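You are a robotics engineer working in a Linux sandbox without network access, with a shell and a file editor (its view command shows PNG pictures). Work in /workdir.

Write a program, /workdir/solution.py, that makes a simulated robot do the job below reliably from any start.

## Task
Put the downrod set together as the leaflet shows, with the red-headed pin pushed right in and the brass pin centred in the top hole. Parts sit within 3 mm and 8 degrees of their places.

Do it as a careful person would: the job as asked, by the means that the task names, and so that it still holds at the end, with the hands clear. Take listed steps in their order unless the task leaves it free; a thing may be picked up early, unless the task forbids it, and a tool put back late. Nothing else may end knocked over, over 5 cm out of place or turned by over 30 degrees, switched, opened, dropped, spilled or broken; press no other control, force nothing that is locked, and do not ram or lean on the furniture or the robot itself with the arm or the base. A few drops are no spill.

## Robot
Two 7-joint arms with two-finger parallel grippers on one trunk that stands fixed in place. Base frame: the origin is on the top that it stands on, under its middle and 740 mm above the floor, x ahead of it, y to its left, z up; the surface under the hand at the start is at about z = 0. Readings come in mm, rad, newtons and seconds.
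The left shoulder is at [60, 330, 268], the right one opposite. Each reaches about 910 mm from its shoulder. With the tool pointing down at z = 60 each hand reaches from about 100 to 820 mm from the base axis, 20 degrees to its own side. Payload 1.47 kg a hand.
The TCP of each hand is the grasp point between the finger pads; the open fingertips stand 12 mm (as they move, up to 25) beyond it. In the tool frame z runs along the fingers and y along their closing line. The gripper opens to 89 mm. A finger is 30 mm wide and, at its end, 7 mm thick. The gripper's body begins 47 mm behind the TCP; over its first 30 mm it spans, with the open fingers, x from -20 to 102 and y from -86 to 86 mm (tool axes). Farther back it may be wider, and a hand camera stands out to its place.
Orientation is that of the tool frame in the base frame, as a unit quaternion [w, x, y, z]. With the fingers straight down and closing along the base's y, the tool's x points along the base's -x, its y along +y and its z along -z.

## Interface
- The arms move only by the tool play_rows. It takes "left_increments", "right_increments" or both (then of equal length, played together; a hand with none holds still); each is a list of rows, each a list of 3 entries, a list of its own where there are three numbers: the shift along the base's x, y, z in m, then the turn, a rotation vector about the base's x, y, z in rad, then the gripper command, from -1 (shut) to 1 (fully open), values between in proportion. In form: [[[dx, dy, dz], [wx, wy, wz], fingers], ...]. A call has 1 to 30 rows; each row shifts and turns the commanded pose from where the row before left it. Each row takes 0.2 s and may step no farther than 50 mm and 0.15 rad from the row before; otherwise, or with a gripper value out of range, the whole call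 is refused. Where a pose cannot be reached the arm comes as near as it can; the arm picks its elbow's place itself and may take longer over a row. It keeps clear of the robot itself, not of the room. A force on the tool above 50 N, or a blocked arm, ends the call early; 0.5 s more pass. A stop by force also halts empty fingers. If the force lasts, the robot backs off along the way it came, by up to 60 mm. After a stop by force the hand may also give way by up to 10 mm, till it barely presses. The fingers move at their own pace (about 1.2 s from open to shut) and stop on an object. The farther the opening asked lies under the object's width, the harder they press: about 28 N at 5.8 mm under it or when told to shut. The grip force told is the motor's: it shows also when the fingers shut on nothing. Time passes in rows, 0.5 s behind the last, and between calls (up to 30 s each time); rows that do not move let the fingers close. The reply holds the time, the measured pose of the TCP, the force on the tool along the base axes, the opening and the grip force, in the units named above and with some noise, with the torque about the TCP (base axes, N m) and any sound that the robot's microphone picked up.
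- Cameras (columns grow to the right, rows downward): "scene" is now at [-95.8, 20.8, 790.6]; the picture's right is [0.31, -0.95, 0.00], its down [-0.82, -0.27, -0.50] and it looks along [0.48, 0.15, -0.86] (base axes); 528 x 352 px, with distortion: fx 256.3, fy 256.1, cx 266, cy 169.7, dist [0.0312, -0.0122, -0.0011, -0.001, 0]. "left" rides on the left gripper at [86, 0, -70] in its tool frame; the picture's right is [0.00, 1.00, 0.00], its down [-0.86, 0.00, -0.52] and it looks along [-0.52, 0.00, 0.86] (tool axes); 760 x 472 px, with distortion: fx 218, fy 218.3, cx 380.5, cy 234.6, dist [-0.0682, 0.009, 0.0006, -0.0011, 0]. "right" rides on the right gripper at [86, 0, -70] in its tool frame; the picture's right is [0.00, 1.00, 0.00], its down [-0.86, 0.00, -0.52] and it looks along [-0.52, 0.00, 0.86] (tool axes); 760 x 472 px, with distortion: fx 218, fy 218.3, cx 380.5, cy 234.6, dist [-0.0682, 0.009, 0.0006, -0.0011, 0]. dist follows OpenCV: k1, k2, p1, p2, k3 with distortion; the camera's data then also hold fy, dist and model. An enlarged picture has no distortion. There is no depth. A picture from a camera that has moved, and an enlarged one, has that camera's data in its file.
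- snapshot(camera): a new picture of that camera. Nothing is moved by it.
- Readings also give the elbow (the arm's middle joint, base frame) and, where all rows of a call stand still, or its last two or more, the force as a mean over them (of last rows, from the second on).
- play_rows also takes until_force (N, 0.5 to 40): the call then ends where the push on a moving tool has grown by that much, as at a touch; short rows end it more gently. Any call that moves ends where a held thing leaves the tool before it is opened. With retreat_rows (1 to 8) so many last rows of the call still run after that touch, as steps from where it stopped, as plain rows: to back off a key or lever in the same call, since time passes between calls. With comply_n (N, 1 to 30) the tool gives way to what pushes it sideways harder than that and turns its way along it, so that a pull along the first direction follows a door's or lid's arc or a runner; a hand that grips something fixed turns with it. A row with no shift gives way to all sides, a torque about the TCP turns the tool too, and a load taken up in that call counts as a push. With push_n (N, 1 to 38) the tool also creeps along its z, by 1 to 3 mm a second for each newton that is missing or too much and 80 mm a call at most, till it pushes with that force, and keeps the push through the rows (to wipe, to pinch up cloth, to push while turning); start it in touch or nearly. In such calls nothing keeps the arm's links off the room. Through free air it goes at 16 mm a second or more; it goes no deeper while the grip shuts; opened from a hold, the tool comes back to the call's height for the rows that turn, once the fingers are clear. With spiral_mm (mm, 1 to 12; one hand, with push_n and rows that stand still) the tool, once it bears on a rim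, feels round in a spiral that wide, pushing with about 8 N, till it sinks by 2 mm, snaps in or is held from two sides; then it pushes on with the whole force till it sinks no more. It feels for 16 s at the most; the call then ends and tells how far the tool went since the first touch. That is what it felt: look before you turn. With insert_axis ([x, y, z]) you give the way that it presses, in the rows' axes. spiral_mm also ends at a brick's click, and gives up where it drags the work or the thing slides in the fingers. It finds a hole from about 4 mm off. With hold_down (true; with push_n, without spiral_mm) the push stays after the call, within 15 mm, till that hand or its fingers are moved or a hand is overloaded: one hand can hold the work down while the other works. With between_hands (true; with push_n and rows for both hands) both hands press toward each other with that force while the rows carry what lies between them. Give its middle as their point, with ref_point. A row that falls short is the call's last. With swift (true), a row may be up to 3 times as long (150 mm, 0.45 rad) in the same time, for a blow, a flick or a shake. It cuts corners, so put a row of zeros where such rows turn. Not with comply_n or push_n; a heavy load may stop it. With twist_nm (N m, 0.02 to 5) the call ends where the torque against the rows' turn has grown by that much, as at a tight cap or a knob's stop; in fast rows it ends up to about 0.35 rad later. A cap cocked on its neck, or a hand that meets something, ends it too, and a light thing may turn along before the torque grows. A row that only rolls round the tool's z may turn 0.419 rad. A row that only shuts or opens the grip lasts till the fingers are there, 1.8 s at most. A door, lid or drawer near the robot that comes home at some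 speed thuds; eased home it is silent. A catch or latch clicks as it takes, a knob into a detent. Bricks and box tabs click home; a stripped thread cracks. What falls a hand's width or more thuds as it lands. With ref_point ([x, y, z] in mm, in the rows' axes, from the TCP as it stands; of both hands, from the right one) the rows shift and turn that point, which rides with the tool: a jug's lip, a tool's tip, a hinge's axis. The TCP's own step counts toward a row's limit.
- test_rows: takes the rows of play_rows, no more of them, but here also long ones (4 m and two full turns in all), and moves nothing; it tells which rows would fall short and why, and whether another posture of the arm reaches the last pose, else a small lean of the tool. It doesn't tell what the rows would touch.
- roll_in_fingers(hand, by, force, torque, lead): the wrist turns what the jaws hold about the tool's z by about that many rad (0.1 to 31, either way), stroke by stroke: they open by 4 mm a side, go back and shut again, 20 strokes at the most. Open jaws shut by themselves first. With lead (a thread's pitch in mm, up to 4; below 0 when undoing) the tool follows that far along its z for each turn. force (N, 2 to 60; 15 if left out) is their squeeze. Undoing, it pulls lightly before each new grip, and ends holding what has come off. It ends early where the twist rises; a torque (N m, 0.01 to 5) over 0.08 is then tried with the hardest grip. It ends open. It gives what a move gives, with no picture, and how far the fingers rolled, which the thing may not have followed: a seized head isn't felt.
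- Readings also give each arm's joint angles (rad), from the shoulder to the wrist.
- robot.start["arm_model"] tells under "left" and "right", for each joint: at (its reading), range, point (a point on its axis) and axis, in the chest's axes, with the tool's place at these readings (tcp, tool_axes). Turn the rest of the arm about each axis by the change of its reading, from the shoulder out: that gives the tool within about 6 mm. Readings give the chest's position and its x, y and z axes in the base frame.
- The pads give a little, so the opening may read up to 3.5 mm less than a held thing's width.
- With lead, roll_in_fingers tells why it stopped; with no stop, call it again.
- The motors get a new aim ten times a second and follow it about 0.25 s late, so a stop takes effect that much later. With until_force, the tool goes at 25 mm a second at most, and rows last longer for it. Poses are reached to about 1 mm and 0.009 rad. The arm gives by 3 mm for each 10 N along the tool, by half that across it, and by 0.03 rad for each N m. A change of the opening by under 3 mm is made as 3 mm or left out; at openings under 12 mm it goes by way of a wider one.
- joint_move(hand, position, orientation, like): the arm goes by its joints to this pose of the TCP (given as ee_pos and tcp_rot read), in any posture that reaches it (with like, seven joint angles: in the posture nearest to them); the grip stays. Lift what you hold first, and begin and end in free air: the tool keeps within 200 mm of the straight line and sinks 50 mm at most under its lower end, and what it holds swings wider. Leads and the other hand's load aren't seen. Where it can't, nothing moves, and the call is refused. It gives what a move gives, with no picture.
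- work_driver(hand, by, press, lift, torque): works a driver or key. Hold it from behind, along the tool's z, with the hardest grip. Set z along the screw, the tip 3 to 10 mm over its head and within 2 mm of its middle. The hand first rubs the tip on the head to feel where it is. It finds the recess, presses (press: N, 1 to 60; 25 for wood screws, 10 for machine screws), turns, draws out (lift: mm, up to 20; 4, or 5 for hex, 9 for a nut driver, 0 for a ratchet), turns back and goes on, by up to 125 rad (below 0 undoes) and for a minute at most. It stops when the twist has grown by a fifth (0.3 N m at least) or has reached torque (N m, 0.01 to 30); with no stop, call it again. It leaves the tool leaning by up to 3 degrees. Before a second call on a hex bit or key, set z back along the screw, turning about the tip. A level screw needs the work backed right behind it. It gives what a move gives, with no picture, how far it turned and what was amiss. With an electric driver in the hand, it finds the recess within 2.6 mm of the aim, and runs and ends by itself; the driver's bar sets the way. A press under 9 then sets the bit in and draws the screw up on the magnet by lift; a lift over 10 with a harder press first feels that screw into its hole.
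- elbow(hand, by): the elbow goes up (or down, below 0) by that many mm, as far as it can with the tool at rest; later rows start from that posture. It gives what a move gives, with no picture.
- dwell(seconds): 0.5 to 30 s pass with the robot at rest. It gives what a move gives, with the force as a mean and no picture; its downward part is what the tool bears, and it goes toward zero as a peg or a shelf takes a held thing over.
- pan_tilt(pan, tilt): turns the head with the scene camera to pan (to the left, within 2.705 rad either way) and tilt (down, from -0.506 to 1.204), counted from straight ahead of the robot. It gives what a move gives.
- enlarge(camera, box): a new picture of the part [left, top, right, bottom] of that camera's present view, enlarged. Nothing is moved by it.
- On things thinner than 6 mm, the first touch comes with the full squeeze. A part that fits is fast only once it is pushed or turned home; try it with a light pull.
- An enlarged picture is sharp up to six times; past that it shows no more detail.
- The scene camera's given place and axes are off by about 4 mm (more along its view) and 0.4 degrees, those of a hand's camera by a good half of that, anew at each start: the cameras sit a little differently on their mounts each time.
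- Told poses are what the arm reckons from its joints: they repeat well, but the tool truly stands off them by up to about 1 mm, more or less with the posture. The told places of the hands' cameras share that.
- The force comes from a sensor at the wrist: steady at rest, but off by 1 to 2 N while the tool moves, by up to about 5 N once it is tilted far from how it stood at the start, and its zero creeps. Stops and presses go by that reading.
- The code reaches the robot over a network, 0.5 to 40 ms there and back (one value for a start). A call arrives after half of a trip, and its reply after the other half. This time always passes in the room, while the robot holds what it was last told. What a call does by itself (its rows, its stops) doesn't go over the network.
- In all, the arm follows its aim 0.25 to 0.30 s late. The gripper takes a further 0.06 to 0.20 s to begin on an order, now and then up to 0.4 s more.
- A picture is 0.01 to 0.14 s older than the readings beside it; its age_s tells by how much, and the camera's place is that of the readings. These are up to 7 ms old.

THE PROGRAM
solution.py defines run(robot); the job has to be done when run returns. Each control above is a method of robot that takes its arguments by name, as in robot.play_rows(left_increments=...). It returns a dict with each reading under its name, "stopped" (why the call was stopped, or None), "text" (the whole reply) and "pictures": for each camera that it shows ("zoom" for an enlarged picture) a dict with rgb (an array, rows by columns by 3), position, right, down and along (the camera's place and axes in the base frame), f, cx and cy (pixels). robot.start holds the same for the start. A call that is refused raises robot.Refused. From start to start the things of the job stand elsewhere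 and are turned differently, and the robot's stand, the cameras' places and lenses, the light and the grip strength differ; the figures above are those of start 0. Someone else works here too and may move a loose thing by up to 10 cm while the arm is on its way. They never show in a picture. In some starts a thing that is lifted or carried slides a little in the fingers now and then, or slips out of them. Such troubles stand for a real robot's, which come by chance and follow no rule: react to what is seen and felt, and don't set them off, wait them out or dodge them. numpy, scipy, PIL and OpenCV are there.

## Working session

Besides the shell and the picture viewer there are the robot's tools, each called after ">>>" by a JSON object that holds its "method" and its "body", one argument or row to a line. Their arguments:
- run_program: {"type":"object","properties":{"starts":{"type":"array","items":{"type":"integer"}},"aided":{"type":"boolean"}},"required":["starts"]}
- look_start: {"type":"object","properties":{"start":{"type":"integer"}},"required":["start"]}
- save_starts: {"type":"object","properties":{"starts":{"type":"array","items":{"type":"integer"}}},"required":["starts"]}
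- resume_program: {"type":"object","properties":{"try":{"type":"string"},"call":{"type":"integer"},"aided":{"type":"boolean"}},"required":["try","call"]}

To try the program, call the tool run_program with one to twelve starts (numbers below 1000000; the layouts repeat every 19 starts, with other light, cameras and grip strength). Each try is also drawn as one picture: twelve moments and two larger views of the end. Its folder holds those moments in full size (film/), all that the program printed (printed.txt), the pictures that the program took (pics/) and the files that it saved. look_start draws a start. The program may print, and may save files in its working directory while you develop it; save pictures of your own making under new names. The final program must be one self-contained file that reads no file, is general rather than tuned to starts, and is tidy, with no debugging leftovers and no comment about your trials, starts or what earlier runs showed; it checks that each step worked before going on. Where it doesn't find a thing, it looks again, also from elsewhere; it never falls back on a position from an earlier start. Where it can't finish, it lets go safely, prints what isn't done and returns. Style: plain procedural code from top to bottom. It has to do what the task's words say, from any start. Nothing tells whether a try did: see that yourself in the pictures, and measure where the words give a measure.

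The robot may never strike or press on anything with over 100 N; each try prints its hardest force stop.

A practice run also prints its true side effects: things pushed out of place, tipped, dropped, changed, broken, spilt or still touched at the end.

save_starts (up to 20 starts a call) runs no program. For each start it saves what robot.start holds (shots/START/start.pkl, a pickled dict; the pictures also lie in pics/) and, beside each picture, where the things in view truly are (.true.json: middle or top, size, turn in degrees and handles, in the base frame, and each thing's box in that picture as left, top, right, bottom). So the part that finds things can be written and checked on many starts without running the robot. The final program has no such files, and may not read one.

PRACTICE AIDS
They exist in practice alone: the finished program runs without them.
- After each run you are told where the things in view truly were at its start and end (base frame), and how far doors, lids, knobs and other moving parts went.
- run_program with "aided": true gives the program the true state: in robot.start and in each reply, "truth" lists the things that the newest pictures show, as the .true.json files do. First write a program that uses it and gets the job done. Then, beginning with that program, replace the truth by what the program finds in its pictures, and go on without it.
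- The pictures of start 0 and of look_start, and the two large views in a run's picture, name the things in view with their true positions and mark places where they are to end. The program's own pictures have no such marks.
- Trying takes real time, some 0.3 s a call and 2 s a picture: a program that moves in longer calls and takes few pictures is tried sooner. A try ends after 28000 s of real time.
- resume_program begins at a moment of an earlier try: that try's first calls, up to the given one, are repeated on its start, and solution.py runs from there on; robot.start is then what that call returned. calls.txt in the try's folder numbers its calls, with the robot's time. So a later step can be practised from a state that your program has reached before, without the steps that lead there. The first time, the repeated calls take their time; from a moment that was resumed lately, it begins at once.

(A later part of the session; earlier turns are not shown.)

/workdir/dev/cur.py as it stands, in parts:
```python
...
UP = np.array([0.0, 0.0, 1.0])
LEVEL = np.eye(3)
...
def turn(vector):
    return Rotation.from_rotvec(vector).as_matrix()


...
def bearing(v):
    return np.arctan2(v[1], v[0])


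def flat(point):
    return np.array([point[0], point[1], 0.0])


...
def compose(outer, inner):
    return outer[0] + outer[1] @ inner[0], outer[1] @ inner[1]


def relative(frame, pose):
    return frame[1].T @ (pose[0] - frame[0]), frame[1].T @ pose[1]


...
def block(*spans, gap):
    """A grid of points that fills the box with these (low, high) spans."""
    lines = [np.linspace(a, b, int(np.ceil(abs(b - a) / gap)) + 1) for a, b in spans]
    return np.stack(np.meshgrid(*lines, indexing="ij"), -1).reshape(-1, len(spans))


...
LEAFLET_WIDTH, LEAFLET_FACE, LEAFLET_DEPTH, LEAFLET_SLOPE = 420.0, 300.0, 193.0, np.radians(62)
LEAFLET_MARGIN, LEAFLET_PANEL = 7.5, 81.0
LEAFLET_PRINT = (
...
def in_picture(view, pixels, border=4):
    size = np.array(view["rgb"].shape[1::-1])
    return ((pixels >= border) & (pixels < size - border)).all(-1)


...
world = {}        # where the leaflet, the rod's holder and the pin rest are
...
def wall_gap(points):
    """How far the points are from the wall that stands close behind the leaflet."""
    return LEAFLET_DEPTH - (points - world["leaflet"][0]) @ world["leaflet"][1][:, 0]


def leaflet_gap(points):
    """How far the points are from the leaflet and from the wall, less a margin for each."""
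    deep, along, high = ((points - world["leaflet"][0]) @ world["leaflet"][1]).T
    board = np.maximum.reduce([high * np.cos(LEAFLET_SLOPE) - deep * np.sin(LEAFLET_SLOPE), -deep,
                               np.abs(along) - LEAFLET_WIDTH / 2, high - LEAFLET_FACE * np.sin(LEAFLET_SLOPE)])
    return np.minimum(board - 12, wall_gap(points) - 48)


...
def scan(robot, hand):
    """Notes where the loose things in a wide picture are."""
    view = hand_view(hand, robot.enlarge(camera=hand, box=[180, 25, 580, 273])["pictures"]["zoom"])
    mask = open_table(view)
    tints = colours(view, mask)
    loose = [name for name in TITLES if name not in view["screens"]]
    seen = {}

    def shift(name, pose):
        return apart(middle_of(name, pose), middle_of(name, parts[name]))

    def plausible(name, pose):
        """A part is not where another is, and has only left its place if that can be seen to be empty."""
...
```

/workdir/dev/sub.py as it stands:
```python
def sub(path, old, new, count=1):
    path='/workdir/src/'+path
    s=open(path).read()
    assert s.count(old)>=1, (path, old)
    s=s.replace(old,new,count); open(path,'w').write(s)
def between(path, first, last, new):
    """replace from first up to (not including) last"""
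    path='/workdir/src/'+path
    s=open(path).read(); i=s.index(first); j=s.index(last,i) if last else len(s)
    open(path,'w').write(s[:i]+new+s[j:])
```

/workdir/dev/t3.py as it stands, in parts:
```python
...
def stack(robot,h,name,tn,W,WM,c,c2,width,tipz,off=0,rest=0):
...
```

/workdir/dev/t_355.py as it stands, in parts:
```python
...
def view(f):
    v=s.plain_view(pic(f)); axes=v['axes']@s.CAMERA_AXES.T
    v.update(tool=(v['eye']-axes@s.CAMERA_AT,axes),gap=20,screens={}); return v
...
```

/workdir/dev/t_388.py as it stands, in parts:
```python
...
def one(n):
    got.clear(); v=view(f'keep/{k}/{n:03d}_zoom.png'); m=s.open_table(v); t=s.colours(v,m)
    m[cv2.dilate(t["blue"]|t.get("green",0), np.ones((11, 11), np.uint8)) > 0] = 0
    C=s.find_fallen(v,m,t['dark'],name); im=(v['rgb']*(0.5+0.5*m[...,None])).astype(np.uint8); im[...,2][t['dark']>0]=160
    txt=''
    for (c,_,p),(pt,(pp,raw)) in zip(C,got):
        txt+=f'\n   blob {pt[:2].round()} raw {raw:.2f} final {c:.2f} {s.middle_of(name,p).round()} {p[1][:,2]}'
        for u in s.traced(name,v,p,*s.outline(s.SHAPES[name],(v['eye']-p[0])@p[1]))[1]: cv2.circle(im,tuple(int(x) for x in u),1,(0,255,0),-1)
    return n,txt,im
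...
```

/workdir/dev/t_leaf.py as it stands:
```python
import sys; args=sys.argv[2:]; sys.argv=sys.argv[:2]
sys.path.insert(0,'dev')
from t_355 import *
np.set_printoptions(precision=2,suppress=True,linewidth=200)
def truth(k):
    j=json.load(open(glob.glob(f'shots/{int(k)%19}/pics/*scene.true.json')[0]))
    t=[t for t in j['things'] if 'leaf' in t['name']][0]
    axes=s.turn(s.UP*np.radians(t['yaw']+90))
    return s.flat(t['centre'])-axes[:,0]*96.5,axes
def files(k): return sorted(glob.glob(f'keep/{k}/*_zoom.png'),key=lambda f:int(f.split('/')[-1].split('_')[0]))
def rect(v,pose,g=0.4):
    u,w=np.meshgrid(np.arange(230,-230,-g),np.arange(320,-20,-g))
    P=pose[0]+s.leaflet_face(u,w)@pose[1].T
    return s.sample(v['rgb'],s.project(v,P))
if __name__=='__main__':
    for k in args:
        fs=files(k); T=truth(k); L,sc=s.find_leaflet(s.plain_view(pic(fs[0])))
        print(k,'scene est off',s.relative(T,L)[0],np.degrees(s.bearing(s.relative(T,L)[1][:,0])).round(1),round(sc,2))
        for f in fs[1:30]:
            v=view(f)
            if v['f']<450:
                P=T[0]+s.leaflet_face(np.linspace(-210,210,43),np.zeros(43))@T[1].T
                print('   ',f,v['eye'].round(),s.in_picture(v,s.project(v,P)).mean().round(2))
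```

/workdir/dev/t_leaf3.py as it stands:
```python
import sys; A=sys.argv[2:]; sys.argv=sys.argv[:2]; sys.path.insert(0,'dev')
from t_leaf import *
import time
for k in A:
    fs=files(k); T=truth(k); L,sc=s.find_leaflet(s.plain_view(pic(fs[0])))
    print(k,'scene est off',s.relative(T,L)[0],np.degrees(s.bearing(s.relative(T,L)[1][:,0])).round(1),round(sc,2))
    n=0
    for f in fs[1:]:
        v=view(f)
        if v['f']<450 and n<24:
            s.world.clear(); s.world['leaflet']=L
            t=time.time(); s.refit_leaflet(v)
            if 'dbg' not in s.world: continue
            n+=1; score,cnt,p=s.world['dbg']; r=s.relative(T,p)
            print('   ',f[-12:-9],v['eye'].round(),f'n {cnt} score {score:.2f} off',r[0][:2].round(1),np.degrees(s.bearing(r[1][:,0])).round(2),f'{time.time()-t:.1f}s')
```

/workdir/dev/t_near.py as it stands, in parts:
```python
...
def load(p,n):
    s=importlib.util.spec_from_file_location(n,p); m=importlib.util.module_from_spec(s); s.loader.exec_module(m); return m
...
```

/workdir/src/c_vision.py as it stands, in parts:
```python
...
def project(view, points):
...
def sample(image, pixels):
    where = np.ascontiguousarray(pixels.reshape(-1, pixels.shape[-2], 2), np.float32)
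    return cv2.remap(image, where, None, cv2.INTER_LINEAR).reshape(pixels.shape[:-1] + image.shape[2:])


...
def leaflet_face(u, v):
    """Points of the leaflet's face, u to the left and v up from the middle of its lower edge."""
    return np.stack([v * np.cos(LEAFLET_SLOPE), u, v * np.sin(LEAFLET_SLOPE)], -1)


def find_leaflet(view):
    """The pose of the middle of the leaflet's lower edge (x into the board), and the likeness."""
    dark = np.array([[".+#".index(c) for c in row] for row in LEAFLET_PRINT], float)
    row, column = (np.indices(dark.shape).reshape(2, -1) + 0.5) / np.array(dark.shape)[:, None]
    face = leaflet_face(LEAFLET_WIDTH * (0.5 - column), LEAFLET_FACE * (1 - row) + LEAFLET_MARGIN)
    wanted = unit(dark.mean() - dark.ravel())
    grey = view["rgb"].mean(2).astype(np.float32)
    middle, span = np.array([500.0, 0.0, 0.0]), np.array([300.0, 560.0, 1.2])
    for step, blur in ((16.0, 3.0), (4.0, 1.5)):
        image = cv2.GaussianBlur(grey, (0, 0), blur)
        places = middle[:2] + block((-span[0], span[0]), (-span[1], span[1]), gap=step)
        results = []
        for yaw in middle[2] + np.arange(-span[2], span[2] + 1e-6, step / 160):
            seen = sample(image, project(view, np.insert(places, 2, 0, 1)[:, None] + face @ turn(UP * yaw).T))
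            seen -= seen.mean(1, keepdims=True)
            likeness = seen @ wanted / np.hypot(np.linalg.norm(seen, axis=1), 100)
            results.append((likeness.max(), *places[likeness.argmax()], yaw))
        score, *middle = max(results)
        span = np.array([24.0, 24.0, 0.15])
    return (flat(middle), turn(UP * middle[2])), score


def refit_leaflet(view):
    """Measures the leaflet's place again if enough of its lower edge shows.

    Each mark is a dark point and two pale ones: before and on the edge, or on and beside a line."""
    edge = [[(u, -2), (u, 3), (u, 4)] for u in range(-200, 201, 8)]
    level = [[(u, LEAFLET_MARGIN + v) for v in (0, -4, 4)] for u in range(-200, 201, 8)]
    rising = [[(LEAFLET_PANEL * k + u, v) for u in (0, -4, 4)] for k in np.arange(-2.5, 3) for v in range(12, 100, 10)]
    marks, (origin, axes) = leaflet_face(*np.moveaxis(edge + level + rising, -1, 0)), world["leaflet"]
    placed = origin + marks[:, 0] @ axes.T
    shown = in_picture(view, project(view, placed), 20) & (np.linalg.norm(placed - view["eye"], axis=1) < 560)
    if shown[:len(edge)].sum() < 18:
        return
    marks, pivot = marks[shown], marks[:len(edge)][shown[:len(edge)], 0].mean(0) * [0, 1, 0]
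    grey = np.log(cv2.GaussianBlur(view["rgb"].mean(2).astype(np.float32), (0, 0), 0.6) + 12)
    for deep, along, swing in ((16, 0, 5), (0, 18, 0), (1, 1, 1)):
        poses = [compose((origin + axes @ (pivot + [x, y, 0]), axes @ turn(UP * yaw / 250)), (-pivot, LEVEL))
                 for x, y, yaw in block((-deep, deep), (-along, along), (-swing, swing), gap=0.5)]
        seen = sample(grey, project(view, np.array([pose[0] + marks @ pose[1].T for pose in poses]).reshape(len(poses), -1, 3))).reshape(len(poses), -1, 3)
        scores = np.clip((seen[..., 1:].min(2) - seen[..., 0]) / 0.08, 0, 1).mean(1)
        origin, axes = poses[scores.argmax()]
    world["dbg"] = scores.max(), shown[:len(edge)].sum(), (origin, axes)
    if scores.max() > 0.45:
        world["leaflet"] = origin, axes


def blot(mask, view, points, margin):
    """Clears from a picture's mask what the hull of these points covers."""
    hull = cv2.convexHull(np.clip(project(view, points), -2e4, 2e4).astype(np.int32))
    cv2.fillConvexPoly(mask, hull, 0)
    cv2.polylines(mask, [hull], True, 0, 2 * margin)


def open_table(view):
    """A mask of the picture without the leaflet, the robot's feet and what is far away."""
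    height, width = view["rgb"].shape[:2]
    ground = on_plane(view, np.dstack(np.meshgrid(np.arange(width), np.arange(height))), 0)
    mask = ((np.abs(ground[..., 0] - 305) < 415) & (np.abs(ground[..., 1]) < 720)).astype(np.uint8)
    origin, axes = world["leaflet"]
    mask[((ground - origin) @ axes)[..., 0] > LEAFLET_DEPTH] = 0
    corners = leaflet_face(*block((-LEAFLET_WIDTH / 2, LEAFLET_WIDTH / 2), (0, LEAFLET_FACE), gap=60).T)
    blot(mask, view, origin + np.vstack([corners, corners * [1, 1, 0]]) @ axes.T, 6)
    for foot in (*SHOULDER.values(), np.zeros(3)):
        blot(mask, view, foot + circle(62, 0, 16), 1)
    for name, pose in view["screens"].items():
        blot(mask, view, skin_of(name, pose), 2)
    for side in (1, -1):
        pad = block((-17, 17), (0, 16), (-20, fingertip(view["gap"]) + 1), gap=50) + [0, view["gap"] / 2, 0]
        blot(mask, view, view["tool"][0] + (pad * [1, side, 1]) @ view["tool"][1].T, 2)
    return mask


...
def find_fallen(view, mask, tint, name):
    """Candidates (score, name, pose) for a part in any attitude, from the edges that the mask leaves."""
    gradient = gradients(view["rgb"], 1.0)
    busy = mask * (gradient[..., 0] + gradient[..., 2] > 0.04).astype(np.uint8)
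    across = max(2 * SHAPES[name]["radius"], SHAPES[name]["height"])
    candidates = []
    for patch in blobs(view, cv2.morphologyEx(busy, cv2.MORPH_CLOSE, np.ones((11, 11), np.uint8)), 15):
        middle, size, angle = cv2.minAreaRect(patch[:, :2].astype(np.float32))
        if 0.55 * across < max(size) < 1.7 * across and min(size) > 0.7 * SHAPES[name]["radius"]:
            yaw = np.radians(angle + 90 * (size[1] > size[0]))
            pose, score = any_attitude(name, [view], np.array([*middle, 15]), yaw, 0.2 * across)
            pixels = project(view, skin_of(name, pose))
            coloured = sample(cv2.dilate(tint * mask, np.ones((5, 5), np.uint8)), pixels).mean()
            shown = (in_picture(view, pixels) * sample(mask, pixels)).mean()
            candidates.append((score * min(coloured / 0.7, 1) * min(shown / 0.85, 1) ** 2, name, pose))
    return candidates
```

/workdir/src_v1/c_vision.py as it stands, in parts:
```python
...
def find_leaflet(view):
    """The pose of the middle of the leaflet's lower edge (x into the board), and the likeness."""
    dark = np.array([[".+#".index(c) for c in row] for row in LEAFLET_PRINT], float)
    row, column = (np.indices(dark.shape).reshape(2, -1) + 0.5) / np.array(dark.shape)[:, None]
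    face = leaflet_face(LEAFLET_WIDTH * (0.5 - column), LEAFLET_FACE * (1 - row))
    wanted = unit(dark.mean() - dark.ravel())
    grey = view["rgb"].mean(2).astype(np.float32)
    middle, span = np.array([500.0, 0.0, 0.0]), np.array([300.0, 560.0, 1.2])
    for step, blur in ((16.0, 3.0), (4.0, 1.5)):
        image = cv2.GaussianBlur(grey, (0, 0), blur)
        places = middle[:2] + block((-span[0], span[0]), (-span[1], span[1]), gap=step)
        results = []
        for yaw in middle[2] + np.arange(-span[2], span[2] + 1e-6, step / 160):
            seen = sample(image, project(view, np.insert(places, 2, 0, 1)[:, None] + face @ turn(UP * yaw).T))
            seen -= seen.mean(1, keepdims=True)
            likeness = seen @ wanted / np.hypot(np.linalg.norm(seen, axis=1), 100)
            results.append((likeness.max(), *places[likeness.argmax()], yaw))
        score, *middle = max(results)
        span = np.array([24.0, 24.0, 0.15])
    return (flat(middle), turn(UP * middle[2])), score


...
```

```bash
cd /workdir && sed -i 's/if scores.max() > 0.45:/if scores.max() > 0.7:/' src/c_vision.py && cat src/[a-f]_*.py > dev/cur.py && cat > dev/t_leaf4.py <<'E'
import sys; A=sys.argv[2:]; sys.argv=sys.argv[:2]; sys.path.insert(0,'dev')
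from t_leaf import *
import pickle
from multiprocessing import Pool
def one(f):
    k=int(f.split('start')[1].split('/')[0]); T=truth(k); rng=np.random.default_rng(k)
    try: LOG=pickle.load(open(f,'rb'))
    except Exception as e: return f,None
    s.world.clear(); s.world['leaflet']=s.compose(T,(np.array([rng.uniform(-10,10),rng.uniform(-9,9),0]),s.turn(s.UP*rng.uniform(-.02,.02))))
    rows=[]; i=0
    for L in LOG:
        v=dict(L['view'])
        if abs(v['f']-415)>40 or not ('search' in L['tag'] or 'close_in' in L['tag'] or 'recover' in L['tag']) or 'sighting' in L['tag']: continue
        v['rgb']=cv2.imdecode(L['jpg'],1); s.world.pop('dbg',None); s.refit_leaflet(v); i+=1
        if 'dbg' in s.world:
            sc,n,p=s.world['dbg']; r=s.relative(T,p); rows.append((i,sc,n,*r[0][:2],np.degrees(s.bearing(r[1][:,0]))))
    return f,np.array(rows)
fs=sorted(glob.glob('runs/*/log.pkl'))[-110:]
with Pool(2) as P: R=P.map(one,fs)
allr=[]
for f,r in R:
    if r is None or not len(r): print(f[5:-8],'none'); continue
    ok=r[r[:,1]>0.7]; late=ok[ok[:,0]>3]; allr+=list(late)
    if not len(ok) or ok[0,0]>2 or np.abs(ok[:,3]).max()>6 or np.abs(ok[:,4]).max()>7 or np.abs(ok[:,5]).max()>1 or (len(late) and np.abs(late[:,3]-1).max()>2.5): print(f[5:-8],len(r),len(ok),'\n',r[:14])
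a=np.array(allr); print(len(a),a.mean(0),a.std(0),a.min(0),a.max(0))
E
python3 dev/t_leaf4.py dev/cur.py 2>&1 | tail -150
```

```text
/workdir/dev/t_leaf4.py:25: RuntimeWarning: Mean of empty slice.
  a=np.array(allr); print(len(a),a.mean(0),a.std(0),a.min(0),a.max(0))
numpy/_core/_methods.py:144: RuntimeWarning: invalid value encountered in scalar divide
  ret = ret.dtype.type(ret / rcount)
numpy/_core/_methods.py:222: RuntimeWarning: Degrees of freedom <= 0 for slice
  ret = _var(a, axis=axis, dtype=dtype, out=out, ddof=ddof,
numpy/_core/_methods.py:180: RuntimeWarning: invalid value encountered in divide
  arrmean = um.true_divide(arrmean, div, out=arrmean,
numpy/_core/_methods.py:214: RuntimeWarning: invalid value encountered in scalar divide
  ret = ret.dtype.type(ret / rcount)
026_start33 none
026_start34 none
026_start35 none
026_start36 none
026_start38 none
027_start27 none
027_start32 none
027_start33 none
027_start35 none
027_start38 none
028_start26 none
028_start34 none
028_start35 none
028_start36 none
029_start39 none
029_start40 none
029_start41 none
029_start42 none
029_start43 none
029_start44 none
029_start45 none
029_start46 none
029_start47 none
029_start48 none
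029_start49 none
029_start50 none
030_start30 none
030_start34 none
030_start36 none
030_start44 none
031_start51 none
031_start52 none
031_start53 none
031_start54 none
031_start55 none
031_start56 none
031_start57 none
031_start58 none
031_start59 none
031_start60 none
031_start63 none
031_start68 none
032_start69 none
032_start70 none
032_start71 none
032_start72 none
032_start73 none
032_start75 none
032_start76 none
032_start81 none
032_start82 none
032_start83 none
032_start85 none
032_start87 none
035_start118 none
036_start100 none
036_start116 none
036_start118 none
037_start100 none
037_start116 none
037_start118 none
041_start309 none
042_start309 none
043_start309 none
044_start309 none
045_start309 none
046_start309 none
047_start309 none
048_start0 none
048_start1 none
048_start2 none
048_start3 none
050_start315 none
051_start11 none
051_start30 none
051_start315 none
054_start309 none
055_start309 none
056_start309 none
057_start0 none
057_start1 none
057_start2 none
057_start6 none
058_start2 none
058_start6 none
059_start2 none
059_start3 none
062_start309 none
062_start340 none
063_start340 none
064_start340 none
065_start309 none
066_start309 none
067_start340 none
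071_start367 none
073_start378 none
074_start378 none
075_start378 none
076_start0 none
076_start10 none
076_start15 none
076_start16 none
076_start17 none
076_start7 none
077_start0 none
077_start10 none
077_start13 none
077_start17 none
077_start18 none
077_start7 none
Traceback (most recent call last):
  File "/workdir/dev/t_leaf4.py", line 25, in <module>
    a=np.array(allr); print(len(a),a.mean(0),a.std(0),a.min(0),a.max(0))
                                                      ~~~~~^^^
ValueError: zero-size array to reduction operation minimum which has no identity
```

```bash
cd /workdir && python3 - <<'E'
import pickle
L=pickle.load(open('runs/077_start7/log.pkl','rb'))
print([(l['tag'],round(l['view']['f'])) for l in L[:14]])
E
sed -i "s/ or not ('search' in L\['tag'\] or 'close_in' in L\['tag'\] or 'recover' in L\['tag'\]) or 'sighting' in L\['tag'\]/ or 'scan' not in L['tag']/; s/abs(v\['f'\]-415)>40/v['f']>480/" dev/t_leaf4.py; python3 dev/t_leaf4.py dev/cur.py 2>&1 | tail -90
```

```text
[('scan<search', 369), ('scan<close_in', 369), ('sighting<close_in', 1073), ('sighting<close_in', 757), ('calibrate<set_coupling', 1276), ('calibrate<set_coupling', 699), ('calibrate<set_coupling', 968), ('calibrate<set_coupling', 698), ('calibrate<set_coupling', 1276), ('calibrate<set_coupling', 1275), ('calibrate<set_coupling', 700), ('calibrate<set_coupling', 968), ('calibrate<set_coupling', 701), ('calibrate<set_coupling', 1275)]
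 [22.    0.96 24.    3.79  0.89  0.59]]
076_start7 6 6 
 [[ 1.    0.9  51.    3.54 -1.34  0.29]
 [ 4.    0.95 24.    2.3   3.15  0.4 ]
 [ 5.    0.94 18.    1.29  3.65  0.4 ]
 [ 8.    0.98 38.    4.51  1.17  0.17]
 [16.    1.   28.    6.24  4.17  0.63]
 [22.    0.98 35.    3.27 -1.36  0.17]]
077_start0 11 11 
 [[ 1.    0.85 41.   -1.89  0.44 -0.14]
 [ 2.    0.87 51.   -1.89 -0.06 -0.14]
 [ 3.    0.92 44.   -1.95 -0.06 -0.25]
 [ 8.    1.   26.    5.35  2.9  -0.14]
 [ 9.    0.97 40.    2.35  1.91 -0.14]
 [10.    0.92 51.    1.35 -0.59 -0.02]
 [16.    0.73 21.    0.33  1.91 -0.25]
 [17.    0.84 50.    0.31  0.41 -0.02]
 [19.    0.87 36.    0.3  -1.09 -0.02]
 [21.    0.95 30.    2.97  0.91 -0.14]
 [30.    1.   23.    3.57 -0.6  -0.71]]
077_start10 14 12 
 [[ 1.    0.79 51.    3.67  1.17 -0.28]
 [ 6.    0.99 45.    3.65 -0.33 -0.28]
 [ 7.    1.   36.    4.16  1.16 -0.28]
 [ 8.    0.88 51.    1.15  0.68 -0.39]
 [ 9.    0.74 26.    1.85 -0.33 -0.28]
 [10.    0.91 36.    0.99  3.68 -0.39]
 [15.    0.66 51.   -0.02  1.69 -0.28]
 [16.    0.65 42.    0.55 -0.32 -0.28]
 [19.    0.97 35.    3.23  2.16 -0.62]
 [21.    1.   21.    1.26  2.68 -0.39]
 [24.    0.99 45.    3.73  0.16 -0.39]
 [27.    0.96 31.    0.09  3.69 -0.28]
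 [30.    0.97 34.    1.83  0.68 -0.51]
 [31.    0.98 38.    2.73  0.67 -0.39]]
077_start13 15 15 
 [[ 1.    0.96 51.    1.3  -1.18  0.03]
 [ 2.    0.89 20.    0.55 -2.18  0.14]
 [ 3.    1.   38.    5.47  0.83  0.03]
 [ 7.    0.99 40.    3.83  0.33  0.48]
 [ 8.    0.98 26.    5.61  1.36  0.94]
 [ 9.    0.95 51.    2.12  0.3   0.6 ]
 [10.    0.89 21.   -0.34 -3.22  0.14]
 [11.    0.98 43.    1.33  3.78  0.6 ]
 [16.    0.9  51.   -0.17  0.26  0.03]
 [17.    0.87 35.   -0.54 -1.74  0.14]
 [18.    0.92 21.   -0.06  3.76  0.6 ]
 [20.    0.98 40.    3.98 -0.2   0.6 ]
 [22.    1.   28.    3.55  1.8   0.03]
 [31.    0.99 41.    2.55 -2.7   0.03]]
077_start17 13 13 
 [[ 1.    0.95 51.    0.36  0.38  0.48]
 [ 2.    0.98 38.    1.38 -2.11  0.48]
 [ 7.    0.96 34.    3.7   0.41  0.59]
 [ 8.    0.99 45.    3.64  1.41  0.71]
 [ 9.    0.91 51.    1.15  0.38  0.59]
 [10.    0.98 38.    0.97 -3.13  0.36]
 [11.    0.83 25.   -0.01  2.37  0.59]
 [16.    0.85 39.   -0.31  0.36  0.36]
 [17.    0.9  51.    0.21 -2.13  0.36]
 [20.    0.97 24.    3.69  0.89  0.36]
 [22.    0.92 40.   -0.3  -1.64  0.36]
 [25.    0.98 33.    3.7  -1.11  0.36]
 [26.    0.99 45.    3.63  0.39  0.48]]
077_start18 9 9 
 [[ 1.    0.95 48.   -1.08  4.41 -0.16]
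 [ 2.    0.97 49.   -0.1   1.4  -0.16]
 [ 7.    0.98 22.    4.09  0.39 -0.5 ]
 [12.    0.98 21.    3.61  0.39 -0.27]
 [18.    0.99 27.    3.1  -2.61 -0.27]
 [19.    0.99 21.    4.62  0.88 -0.27]
 [20.    0.96 48.    0.63  2.4  -0.27]
 [21.    0.96 49.    1.12 -0.1  -0.27]
 [22.    0.96 21.    0.88  3.9  -0.16]]
077_start7 22 22 
 [[ 1.    0.9  51.    3.55 -1.84  0.29]
 [ 3.    0.99 19.    2.26  2.16  0.4 ]
 [ 6.    0.98 39.    4.17  0.67  0.52]
 [ 7.    0.99 43.    5.09  2.68  0.4 ]
 [ 8.    0.91 51.    1.6   1.65  0.4 ]
 [ 9.    0.92 32.    0.96 -3.35  0.29]
 [10.    0.9  30.    2.74  3.16  0.4 ]
 [15.    0.83 44.    0.86  0.64  0.17]
 [16.    0.86 47.   -0.14 -1.86  0.17]
 [19.    0.97 29.    4.32  0.65  0.52]
 [24.    0.98 38.    3.92  1.15  0.4 ]
 [29.    0.93 40.    1.91  2.63  0.4 ]
 [30.    0.87 43.    2.39  4.64  0.4 ]
 [33.    0.98 38.    4.63  0.65  0.17]]
947 [37.96  0.92 36.28  2.1  -0.06  0.01] [43.65  0.08  9.72  1.84  2.98  0.46] [  4.     0.7   18.    -2.35 -34.21  -1.16] [202.     1.    51.    10.85   9.63   1.13]
```

```bash
cd /workdir && PYTHONPATH=dev:$PYTHONPATH python3 - <<'E'
from sub import *
t=open('src/c_vision.py').read()
a=t.index('    marks, pivot = marks[shown]'); b=t.index('def blot(')
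t=t[:a]+'''    pivot = marks[:len(edge)][shown[:len(edge)], 0].mean(0)
    points, pose = marks[shown].reshape(-1, 3) - pivot, (origin + axes @ pivot, axes)
    grey = np.log(cv2.GaussianBlur(view["rgb"].mean(2).astype(np.float32), (0, 0), 0.6) + 12)
    for deep, along, twist in ((16, 0, 5), (0, 14, 0), (1, 1, 1)):
        changes = block((-deep, deep), (-along, along), (-twist, twist), gap=0.5)
        poses = [compose(pose, (flat(change), turn(UP * change / 250))) for change in changes]
        seen = sample(grey, project(view, np.array([at + points @ turned.T for at, turned in poses])))
        scores = np.clip((np.minimum(seen[:, 1::3], seen[:, 2::3]) - seen[:, ::3]) / 0.08, 0, 1).mean(1)
        pose = poses[np.argmax(scores - 0.003 * np.linalg.norm(changes, axis=1))]
    world["dbg"] = scores.max(), shown[:len(edge)].sum(), compose(pose, (-pivot, LEVEL))
    if scores.max() > 0.7:
        world["leaflet"] = compose(pose, (-pivot, LEVEL))


'''+t[b:]
t=t.replace('v * np.sin(LEAFLET_SLOPE)], -1)','v * np.sin(LEAFLET_SLOPE) + LEAFLET_CARD], -1)')
open('src/c_vision.py','w').write(t)
sub('b_parts.py','LEAFLET_MARGIN, LEAFLET_PANEL = 7.5, 81.0','LEAFLET_CARD, LEAFLET_MARGIN, LEAFLET_PANEL = 2.0, 7.5, 81.0')
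E
cat src/[a-f]_*.py > dev/cur.py
python3 - <<'E'
t=open('/workdir/dev/t_leaf4.py').read()
a=t.index('fs=sorted'); 
t=t[:a]+'''fs=sorted(glob.glob('runs/*/log.pkl'))[-100::2]
for s.LEAFLET_CARD,s.LEAFLET_MARGIN in [(1.5,7.5),(2.5,7.5),(3.2,7.5),(2.5,7.0)]:
    with Pool(2) as P: R=P.map(one,fs)
    allr=[]; dev=[]
    for f,r in R:
        if r is None or not len(r): print(f[5:-8],'none'); continue
        ok=r[r[:,1]>0.7]; late=ok[ok[:,0]>3]; allr+=list(late)
        if len(late)>2: dev+=list(late-np.median(late,0))
    a=np.array(allr); print(s.LEAFLET_CARD,s.LEAFLET_MARGIN,len(a),a.mean(0)[1:],np.std(dev,0)[3:],a.min(0)[3:],a.max(0)[3:])
'''
open('/workdir/dev/t_leaf5.py','w').write(t)
E
time python3 dev/t_leaf5.py dev/cur.py
```

```text
044_start309 none
046_start309 none
054_start309 none
056_start309 none
066_start309 none
1.5 7.5 357 [ 0.92 34.93  1.55  0.47  0.08] [1.35 1.36 0.16] [-2.02 -3.41 -0.99] [8.36 7.62 1.03]
044_start309 none
046_start309 none
054_start309 none
056_start309 none
066_start309 none
2.5 7.5 345 [ 0.92 34.8   1.23  0.45  0.09] [1.08 1.29 0.16] [-1.81 -2.81 -0.99] [7.67 5.15 1.03]
044_start309 none
046_start309 none
054_start309 none
056_start309 none
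066_start309 none
3.2 7.5 340 [ 0.92 34.69  1.    0.4   0.1 ] [0.91 1.27 0.15] [-2.22 -2.7  -0.99] [8.15 3.28 1.13]
044_start309 none
046_start309 none
054_start309 none
056_start309 none
066_start309 none
2.5 7.0 351 [ 0.92 34.77  1.62  0.43  0.08] [1.17 1.33 0.14] [-1.44 -2.93 -0.99] [8.13 5.67 1.03]
real	1m49.700s
user	2m35.150s
sys	0m25.439s
```

```bash
cd /workdir && cat > dev/t_leaf6.py <<'E'
import sys; A=sys.argv[2:]; sys.argv=sys.argv[:2]; sys.path.insert(0,'dev')
from t_leaf import *
import pickle
import matplotlib; matplotlib.use('Agg')
import matplotlib.pyplot as plt
E
python3 -c "import matplotlib" 2>&1; cat > dev/t_leaf6.py <<'E'
import sys; A=sys.argv[2:]; sys.argv=sys.argv[:2]; sys.path.insert(0,'dev')
from t_leaf import *
import pickle
for run in A:
    k=int(run.split('start')[1]); T=truth(k); LOG=pickle.load(open(f'runs/{run}/log.pkl','rb'))
    V=[]
    for L in LOG[14:]:
        v=dict(L['view'])
        if 'scan' in L['tag']: v['rgb']=cv2.imdecode(L['jpg'],1); V.append(v)
    P=[]
    for v in V:
        s.world.clear(); s.world['leaflet']=T; s.refit_leaflet(v)
        if 'dbg' in s.world and s.world['dbg'][0]>0.8: P.append((*s.world['leaflet'][0][:2],s.bearing(s.world['leaflet'][1][:,0])))
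    m=np.median(P,0); T2=(s.flat(m),s.turn(s.UP*m[2])); rows=[]
    for v in V:
        g=np.log(v['rgb'].mean(2).astype(np.float32)+12)
        for u0 in (-160,-80,0,80,160):
            d,u=np.meshgrid(np.arange(-15,30,0.1),np.arange(u0-35,u0+35,1.0))
            px=s.project(v,T2[0]+np.stack([d,u,0*d],-1)@T2[1].T)
            e=(v['eye']-T2[0])@T2[1]
            if not s.in_picture(v,px).all() or np.linalg.norm(e-[0,u0,0])>450: continue
            prof=np.median(s.sample(g,px),0); cot=-e[0]/e[2]; D=d[0]
            gr=np.gradient(cv2.GaussianBlur(prof[None],(0,0),3)[0])
            w=np.abs(D-2.5*cot)<3.5; de=D[w][gr[w].argmax()]
            cur=cv2.GaussianBlur(prof[None],(0,0),12)[0]-cv2.GaussianBlur(prof[None],(0,0),3)[0]
            w=np.abs(D-de-(3.5+6.6*cot))<1.8; dl=D[w][cur[w].argmax()]
            rows.append((cot,de,dl))
    r=np.array(rows); r=r[r[:,0]>0]
    fe=np.polyfit(r[:,0],r[:,1],1); fl=np.polyfit(r[:,0],r[:,2],1)
    print(run,len(r),'edge z,deep',fe,np.std(np.polyval(fe,r[:,0])-r[:,1]).round(2),'line z,deep',fl,np.std(np.polyval(fl,r[:,0])-r[:,2]).round(2),'T2-T',s.relative(T,T2)[0])
E
python3 dev/t_leaf6.py dev/cur.py 077_start7 077_start10 077_start13 077_start17 077_start18 077_start0
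```

```text
Traceback (most recent call last):
  File "<string>", line 1, in <module>
    import matplotlib
ModuleNotFoundError: No module named 'matplotlib'
077_start7 19 edge z,deep [ 4.46 -0.69] 0.36 line z,deep [10.82  2.82] 0.36 T2-T [2.29 1.45 0.  ]
077_start10 18 edge z,deep [ 5.13 -0.82] 0.33 line z,deep [11.55  2.64] 0.33 T2-T [1.28 2.26 0.  ]
077_start13 12 edge z,deep [ 6.05 -1.85] 0.36 line z,deep [12.38  1.67] 0.36 T2-T [ 1.89 -0.07  0.  ]
077_start17 11 edge z,deep [ 5.03 -0.9 ] 0.29 line z,deep [11.57  2.52] 0.35 T2-T [1.35 0.26 0.  ]
077_start18 5 edge z,deep [-15.05  14.57] 0.05 line z,deep [-10.07  19.18] 0.08 T2-T [0.89 0.59 0.  ]
077_start0 6 edge z,deep [ 4.58 -0.7 ] 0.58 line z,deep [10.99  2.84] 0.47 T2-T [1.16 0.75 0.  ]
```

```bash
cd /workdir && PYTHONPATH=dev:$PYTHONPATH python3 - <<'E'
from sub import *
sub('b_parts.py','LEAFLET_CARD, LEAFLET_MARGIN, LEAFLET_PANEL = 2.0, 7.5, 81.0','LEAFLET_FOOT, LEAFLET_MARGIN, LEAFLET_PANEL = 5.0, 7.3, 81.0')
sub('c_vision.py','+ LEAFLET_CARD]','+ LEAFLET_FOOT]')
sub('c_vision.py','LEAFLET_FACE * (1 - row) + LEAFLET_MARGIN)','LEAFLET_FACE * (1 - row))')
E
cat src/[a-f]_*.py > dev/cur.py
sed -i 's/for s.LEAFLET_CARD,s.LEAFLET_MARGIN in .*/for s.LEAFLET_CARD,s.LEAFLET_MARGIN in [(5,7.3)]:/; s/\[-100::2\]/[-100:]/' dev/t_leaf5.py
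echo "    for f,r in R:
        if r is not None and len(r) and ((r[:,1]>0.7)&(r[:,0]>3)&(np.abs(r[:,3])>3.5)).any(): print(f,r[r[:,1]>0.7][:,[0,3]].T.round(1))" >> dev/t_leaf5.py
python3 dev/t_leaf5.py dev/cur.py; python3 dev/t_leaf3.py dev/cur.py 381 382 383 384 385 387 388 389 | grep -A1 scene | grep -v '^--'
```

```text
041_start309 none
043_start309 none
044_start309 none
045_start309 none
046_start309 none
054_start309 none
055_start309 none
056_start309 none
066_start309 none
5 7.3 776 [ 0.88 35.58  0.49  0.24  0.02] [0.86 1.27 0.15] [-3.7  -3.88 -1.04] [5.15 4.09 1.25]
runs/028_start36/log.pkl [[ 1.   2.   4.   5.   6.   7.   8.   9.  10.  11.  13.  14.  18.  20.  22.  24.  25.  26.  27.  28.  29.  30.  32.  33.  34.  35. ]
 [-3.9 -3.3 -0.9 -3.5  0.   0.4  0.4 -0.6  0.2  0.7  0.2 -0.8 -0.8  0.2 -0.3  0.2 -0.4  0.1  0.1  0.1  0.1  0.1  0.1  0.7  0.2 -0.4]]
runs/031_start59/log.pkl [[ 1.   2.   7.   9.  10.  12.  16.  19.  20. ]
 [-1.6 -2.1  0.  -0.1  3.8  2.3  3.8  4.   4. ]]
runs/032_start72/log.pkl [[ 1.   2.   8.  11.  13.  14.  16.  19. ]
 [-1.  -1.1  0.2 -1.4  5.2  0.2  0.9  0.7]]
runs/036_start118/log.pkl [[ 1.   2.   3.   4.   5.   6.   9.  12.  13.  14.  16.  17.  18.  20.  21. ]
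 [ 4.5  4.4  4.5  4.5  4.5  0.5  0.5  0.5  0.1  0.5 -0.2  0.5 -1.2  0.1 -0.2]]
runs/047_start309/log.pkl [[11.  12.  13.  14.  15.  20.  21.  24.  25.  28.  29.  34.  35.  37.  38.  39.  40.  41.  46.  47.  50.  51.  54.  55. ]
 [-2.7  0.6 -0.9 -1.4  1.3 -1.3 -1.8 -3.7 -1.9 -0.2 -1.1 -2.9  1.4 -2.6  0.4 -0.6 -1.6  1.6 -1.  -1.4 -3.7 -2.2 -0.4 -1. ]]
runs/076_start15/log.pkl [[ 1.  13.  19.  22.  23.  24.  25.  29.  30.  31.  32.  44.  47. ]
 [-1.  -3.  -1.   3.2  2.7  3.1  3.   2.2  3.4  3.8  3.8  3.4  2.9]]
381 scene est off [10.55  8.5   0.  ] -0.4 0.9
    018 [436.  -1. 451.] n 36 score 0.74 off [0.5 1.6] 0.14 0.1s
382 scene est off [ 4.1  -3.78  0.  ] 0.9 0.89
    018 [436.  -1. 451.] n 46 score 0.91 off [-1.1 -3.4] -0.05 0.1s
383 scene est off [-5.66 -3.78  0.  ] -0.4 0.89
    018 [436.  -0. 450.] n 48 score 0.86 off [-0.4  1.2] 0.48 0.1s
384 scene est off [ 7.   -2.11  0.  ] -1.3 0.9
    018 [435.  -1. 450.] n 38 score 0.83 off [1.2 0. ] -0.35 0.1s
385 scene est off [3.38 3.75 0.  ] 1.2 0.89
    018 [435.  -0. 450.] n 51 score 0.79 off [-2.6  1.6] 0.02 0.1s
387 scene est off [3.96 4.56 0.  ] -0.3 0.91
    018 [436.   0. 451.] n 51 score 0.81 off [2.  0.6] 0.73 0.1s
388 scene est off [11.99  3.58  0.  ] 0.1 0.88
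    019 [436.  -0. 450.] n 28 score 0.85 off [4.6 1.1] 0.36 0.1s
389 scene est off [3.29 1.   0.  ] 0.0 0.89
    018 [436.   1. 451.] n 51 score 0.92 off [-0.2  2.5] 0.23 0.1s
```

```bash
cd /workdir && PYTHONPATH=dev:$PYTHONPATH python3 - <<'E'
from sub import *
sub('c_vision.py','''    world["dbg"] = scores.max(), shown[:len(edge)].sum(), compose(pose, (-pivot, LEVEL))
''','')
sub('c_vision.py','[(u, -2), (u, 3), (u, 4)]','[(u, -3), (u, 3), (u, 4)]')
sub('c_vision.py','''def open_table(view):
    """A mask of the picture without the leaflet, the robot's feet and what is far away."""''','''def blot_leaflet(mask, view, low):
    """Clears from a picture's mask the leaflet, from so far up its face."""
    origin, axes = world["leaflet"]
    corners = leaflet_face(*block((-LEAFLET_WIDTH / 2, LEAFLET_WIDTH / 2), (low, LEAFLET_FACE), gap=60).T)
    blot(mask, view, origin + np.vstack([corners, corners * [1, 1, 0]]) @ axes.T, 6)


def open_table(view):
    """A mask of the picture without the leaflet's print, the robot's feet and what is far away."""''')
sub('c_vision.py','''    corners = leaflet_face(*block((-LEAFLET_WIDTH / 2, LEAFLET_WIDTH / 2), (0, LEAFLET_FACE), gap=60).T)
    blot(mask, view, origin + np.vstack([corners, corners * [1, 1, 0]]) @ axes.T, 6)
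    for foot''','''    blot_leaflet(mask, view, 18)
    for foot''')
sub('c_vision.py','''    busy = mask * (gradient[..., 0] + gradient[..., 2] > 0.04).astype(np.uint8)
''','''    busy = mask * (gradient[..., 0] + gradient[..., 2] > 0.04).astype(np.uint8)
    blot_leaflet(busy, view, -6)
''')
sub('d_robot.py','''    return LEAFLET_DEPTH - (points''','''    return LEAFLET_DEPTH + 8 - (points''')
sub('d_robot.py','''    board = np.maximum.reduce([high * np.cos(LEAFLET_SLOPE) - deep * np.sin(LEAFLET_SLOPE), -deep,
                               np.abs(along) - LEAFLET_WIDTH / 2, high - LEAFLET_FACE * np.sin(LEAFLET_SLOPE)])
    return np.minimum(board - 12, wall_gap(points) - 48)''','''    board = np.maximum.reduce([(high - LEAFLET_FOOT) * np.cos(LEAFLET_SLOPE) - deep * np.sin(LEAFLET_SLOPE), -deep,
                               np.abs(along) - LEAFLET_WIDTH / 2, high - LEAFLET_FACE * np.sin(LEAFLET_SLOPE)])
    return np.minimum(board - np.clip(0.06 * high, 1, 10), wall_gap(points) - 48)''')
sub('e_handling.py','''    mask = open_table(view)
''','''    refit_leaflet(view)
    mask = open_table(view)
''')
E
cat src/[a-f]_*.py > dev/cur.py; sed -i "s/got.clear(); v=view(f'keep\/{k}\/{n:03d}_zoom.png');/got.clear(); v=view(f'keep\/{k}\/{n:03d}_zoom.png'); [s.refit_leaflet(view(f)) for f in fs[1:] if int(f.split('\/')[-1].split('_')[0])<=n and pic(f)['f']<450];/" dev/t_388.py; python3 dev/t_388.py dev/cur.py 388 cover 230 292 342 378; cp pics/t388.png pics/t388a.png;  python3 dev/t_388.py dev/cur.py 387 rod 324 333 336 372
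```

```text
[507.79 308.     0.  ] -2.8647889756540534 0.882884583437489
230 
   blob [470. 504.] raw 0.66 final 0.66 [479. 493.  24.] [ 0.05  0.01 -1.  ]
   blob [429. 271.] raw 0.33 final 0.22 [429. 290.  38.] [ 0.43 -0.11  0.9 ]
292 
   blob [467. 503.] raw 0.67 final 0.67 [478. 493.  24.] [ 0.05  0.03 -1.  ]
   blob [428. 271.] raw 0.33 final 0.16 [429. 279.  31.] [-0.01  0.26  0.96]
342 
   blob [470. 497.] raw 0.72 final 0.72 [475. 491.  25.] [ 0.05 -0.11 -0.99]
   blob [425. 256.] raw 0.45 final 0.25 [436. 278.  46.] [-0.22  0.75  0.62]
   blob [156. 243.] raw 0.49 final 0.05 [156. 233.  27.] [ 0.21  0.32 -0.92]
   blob [122. 346.] raw 0.45 final 0.00 [115. 347.  28.] [ 0.54  0.39 -0.74]
378 
   blob [470. 504.] raw 0.67 final 0.67 [478. 493.  24.] [ 0.05  0.02 -1.  ]
   blob [428. 273.] raw 0.34 final 0.23 [428. 290.  39.] [ 0.46 -0.11  0.88]
[504.   8.   0.] -4.297183463481111 0.9070419471120272
324 
   blob [ 363. -178.] raw 0.34 final 0.05 [ 325. -161.   14.] [0.19 0.98 0.06]
   blob [507. 140.] raw 0.77 final 0.66 [512. 142.  11.] [-0.09 -1.    0.  ]
   blob [353. 121.] raw 0.52 final 0.11 [397. 114.  65.] [0.57 0.07 0.82]
333 
   blob [347.  95.] raw 0.23 final 0.20 [319.  97.  19.] [-0.99 -0.07  0.11]
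   blob [504. 143.] raw 0.78 final 0.78 [510. 141.  12.] [0.09 1.   0.01]
   blob [156. 257.] raw 0.50 final 0.07 [163. 265.  39.] [ 0.74 -0.54  0.4 ]
336 
   blob [ 374. -174.] raw 0.35 final 0.09 [ 336. -164.   23.] [ 0.12 -0.97  0.19]
   blob [503. 140.] raw 0.70 final 0.70 [512. 142.  11.] [-0.09 -1.    0.01]
   blob [348.  92.] raw 0.66 final 0.66 [373.  74.  73.] [-0.03 -0.05  1.  ]
   blob [130. 254.] raw 0.38 final 0.13 [157. 272.  40.] [ 0.59 -0.68  0.44]
372 
   blob [ 371. -180.] raw 0.39 final 0.30 [ 357. -216.   14.] [0.4  0.92 0.05]
   blob [506. 141.] raw 0.74 final 0.74 [512. 142.  12.] [-0.09 -1.    0.02]
   blob [349.  95.] raw 0.29 final 0.09 [331.  84.  47.] [-0.78 -0.32  0.53]
```

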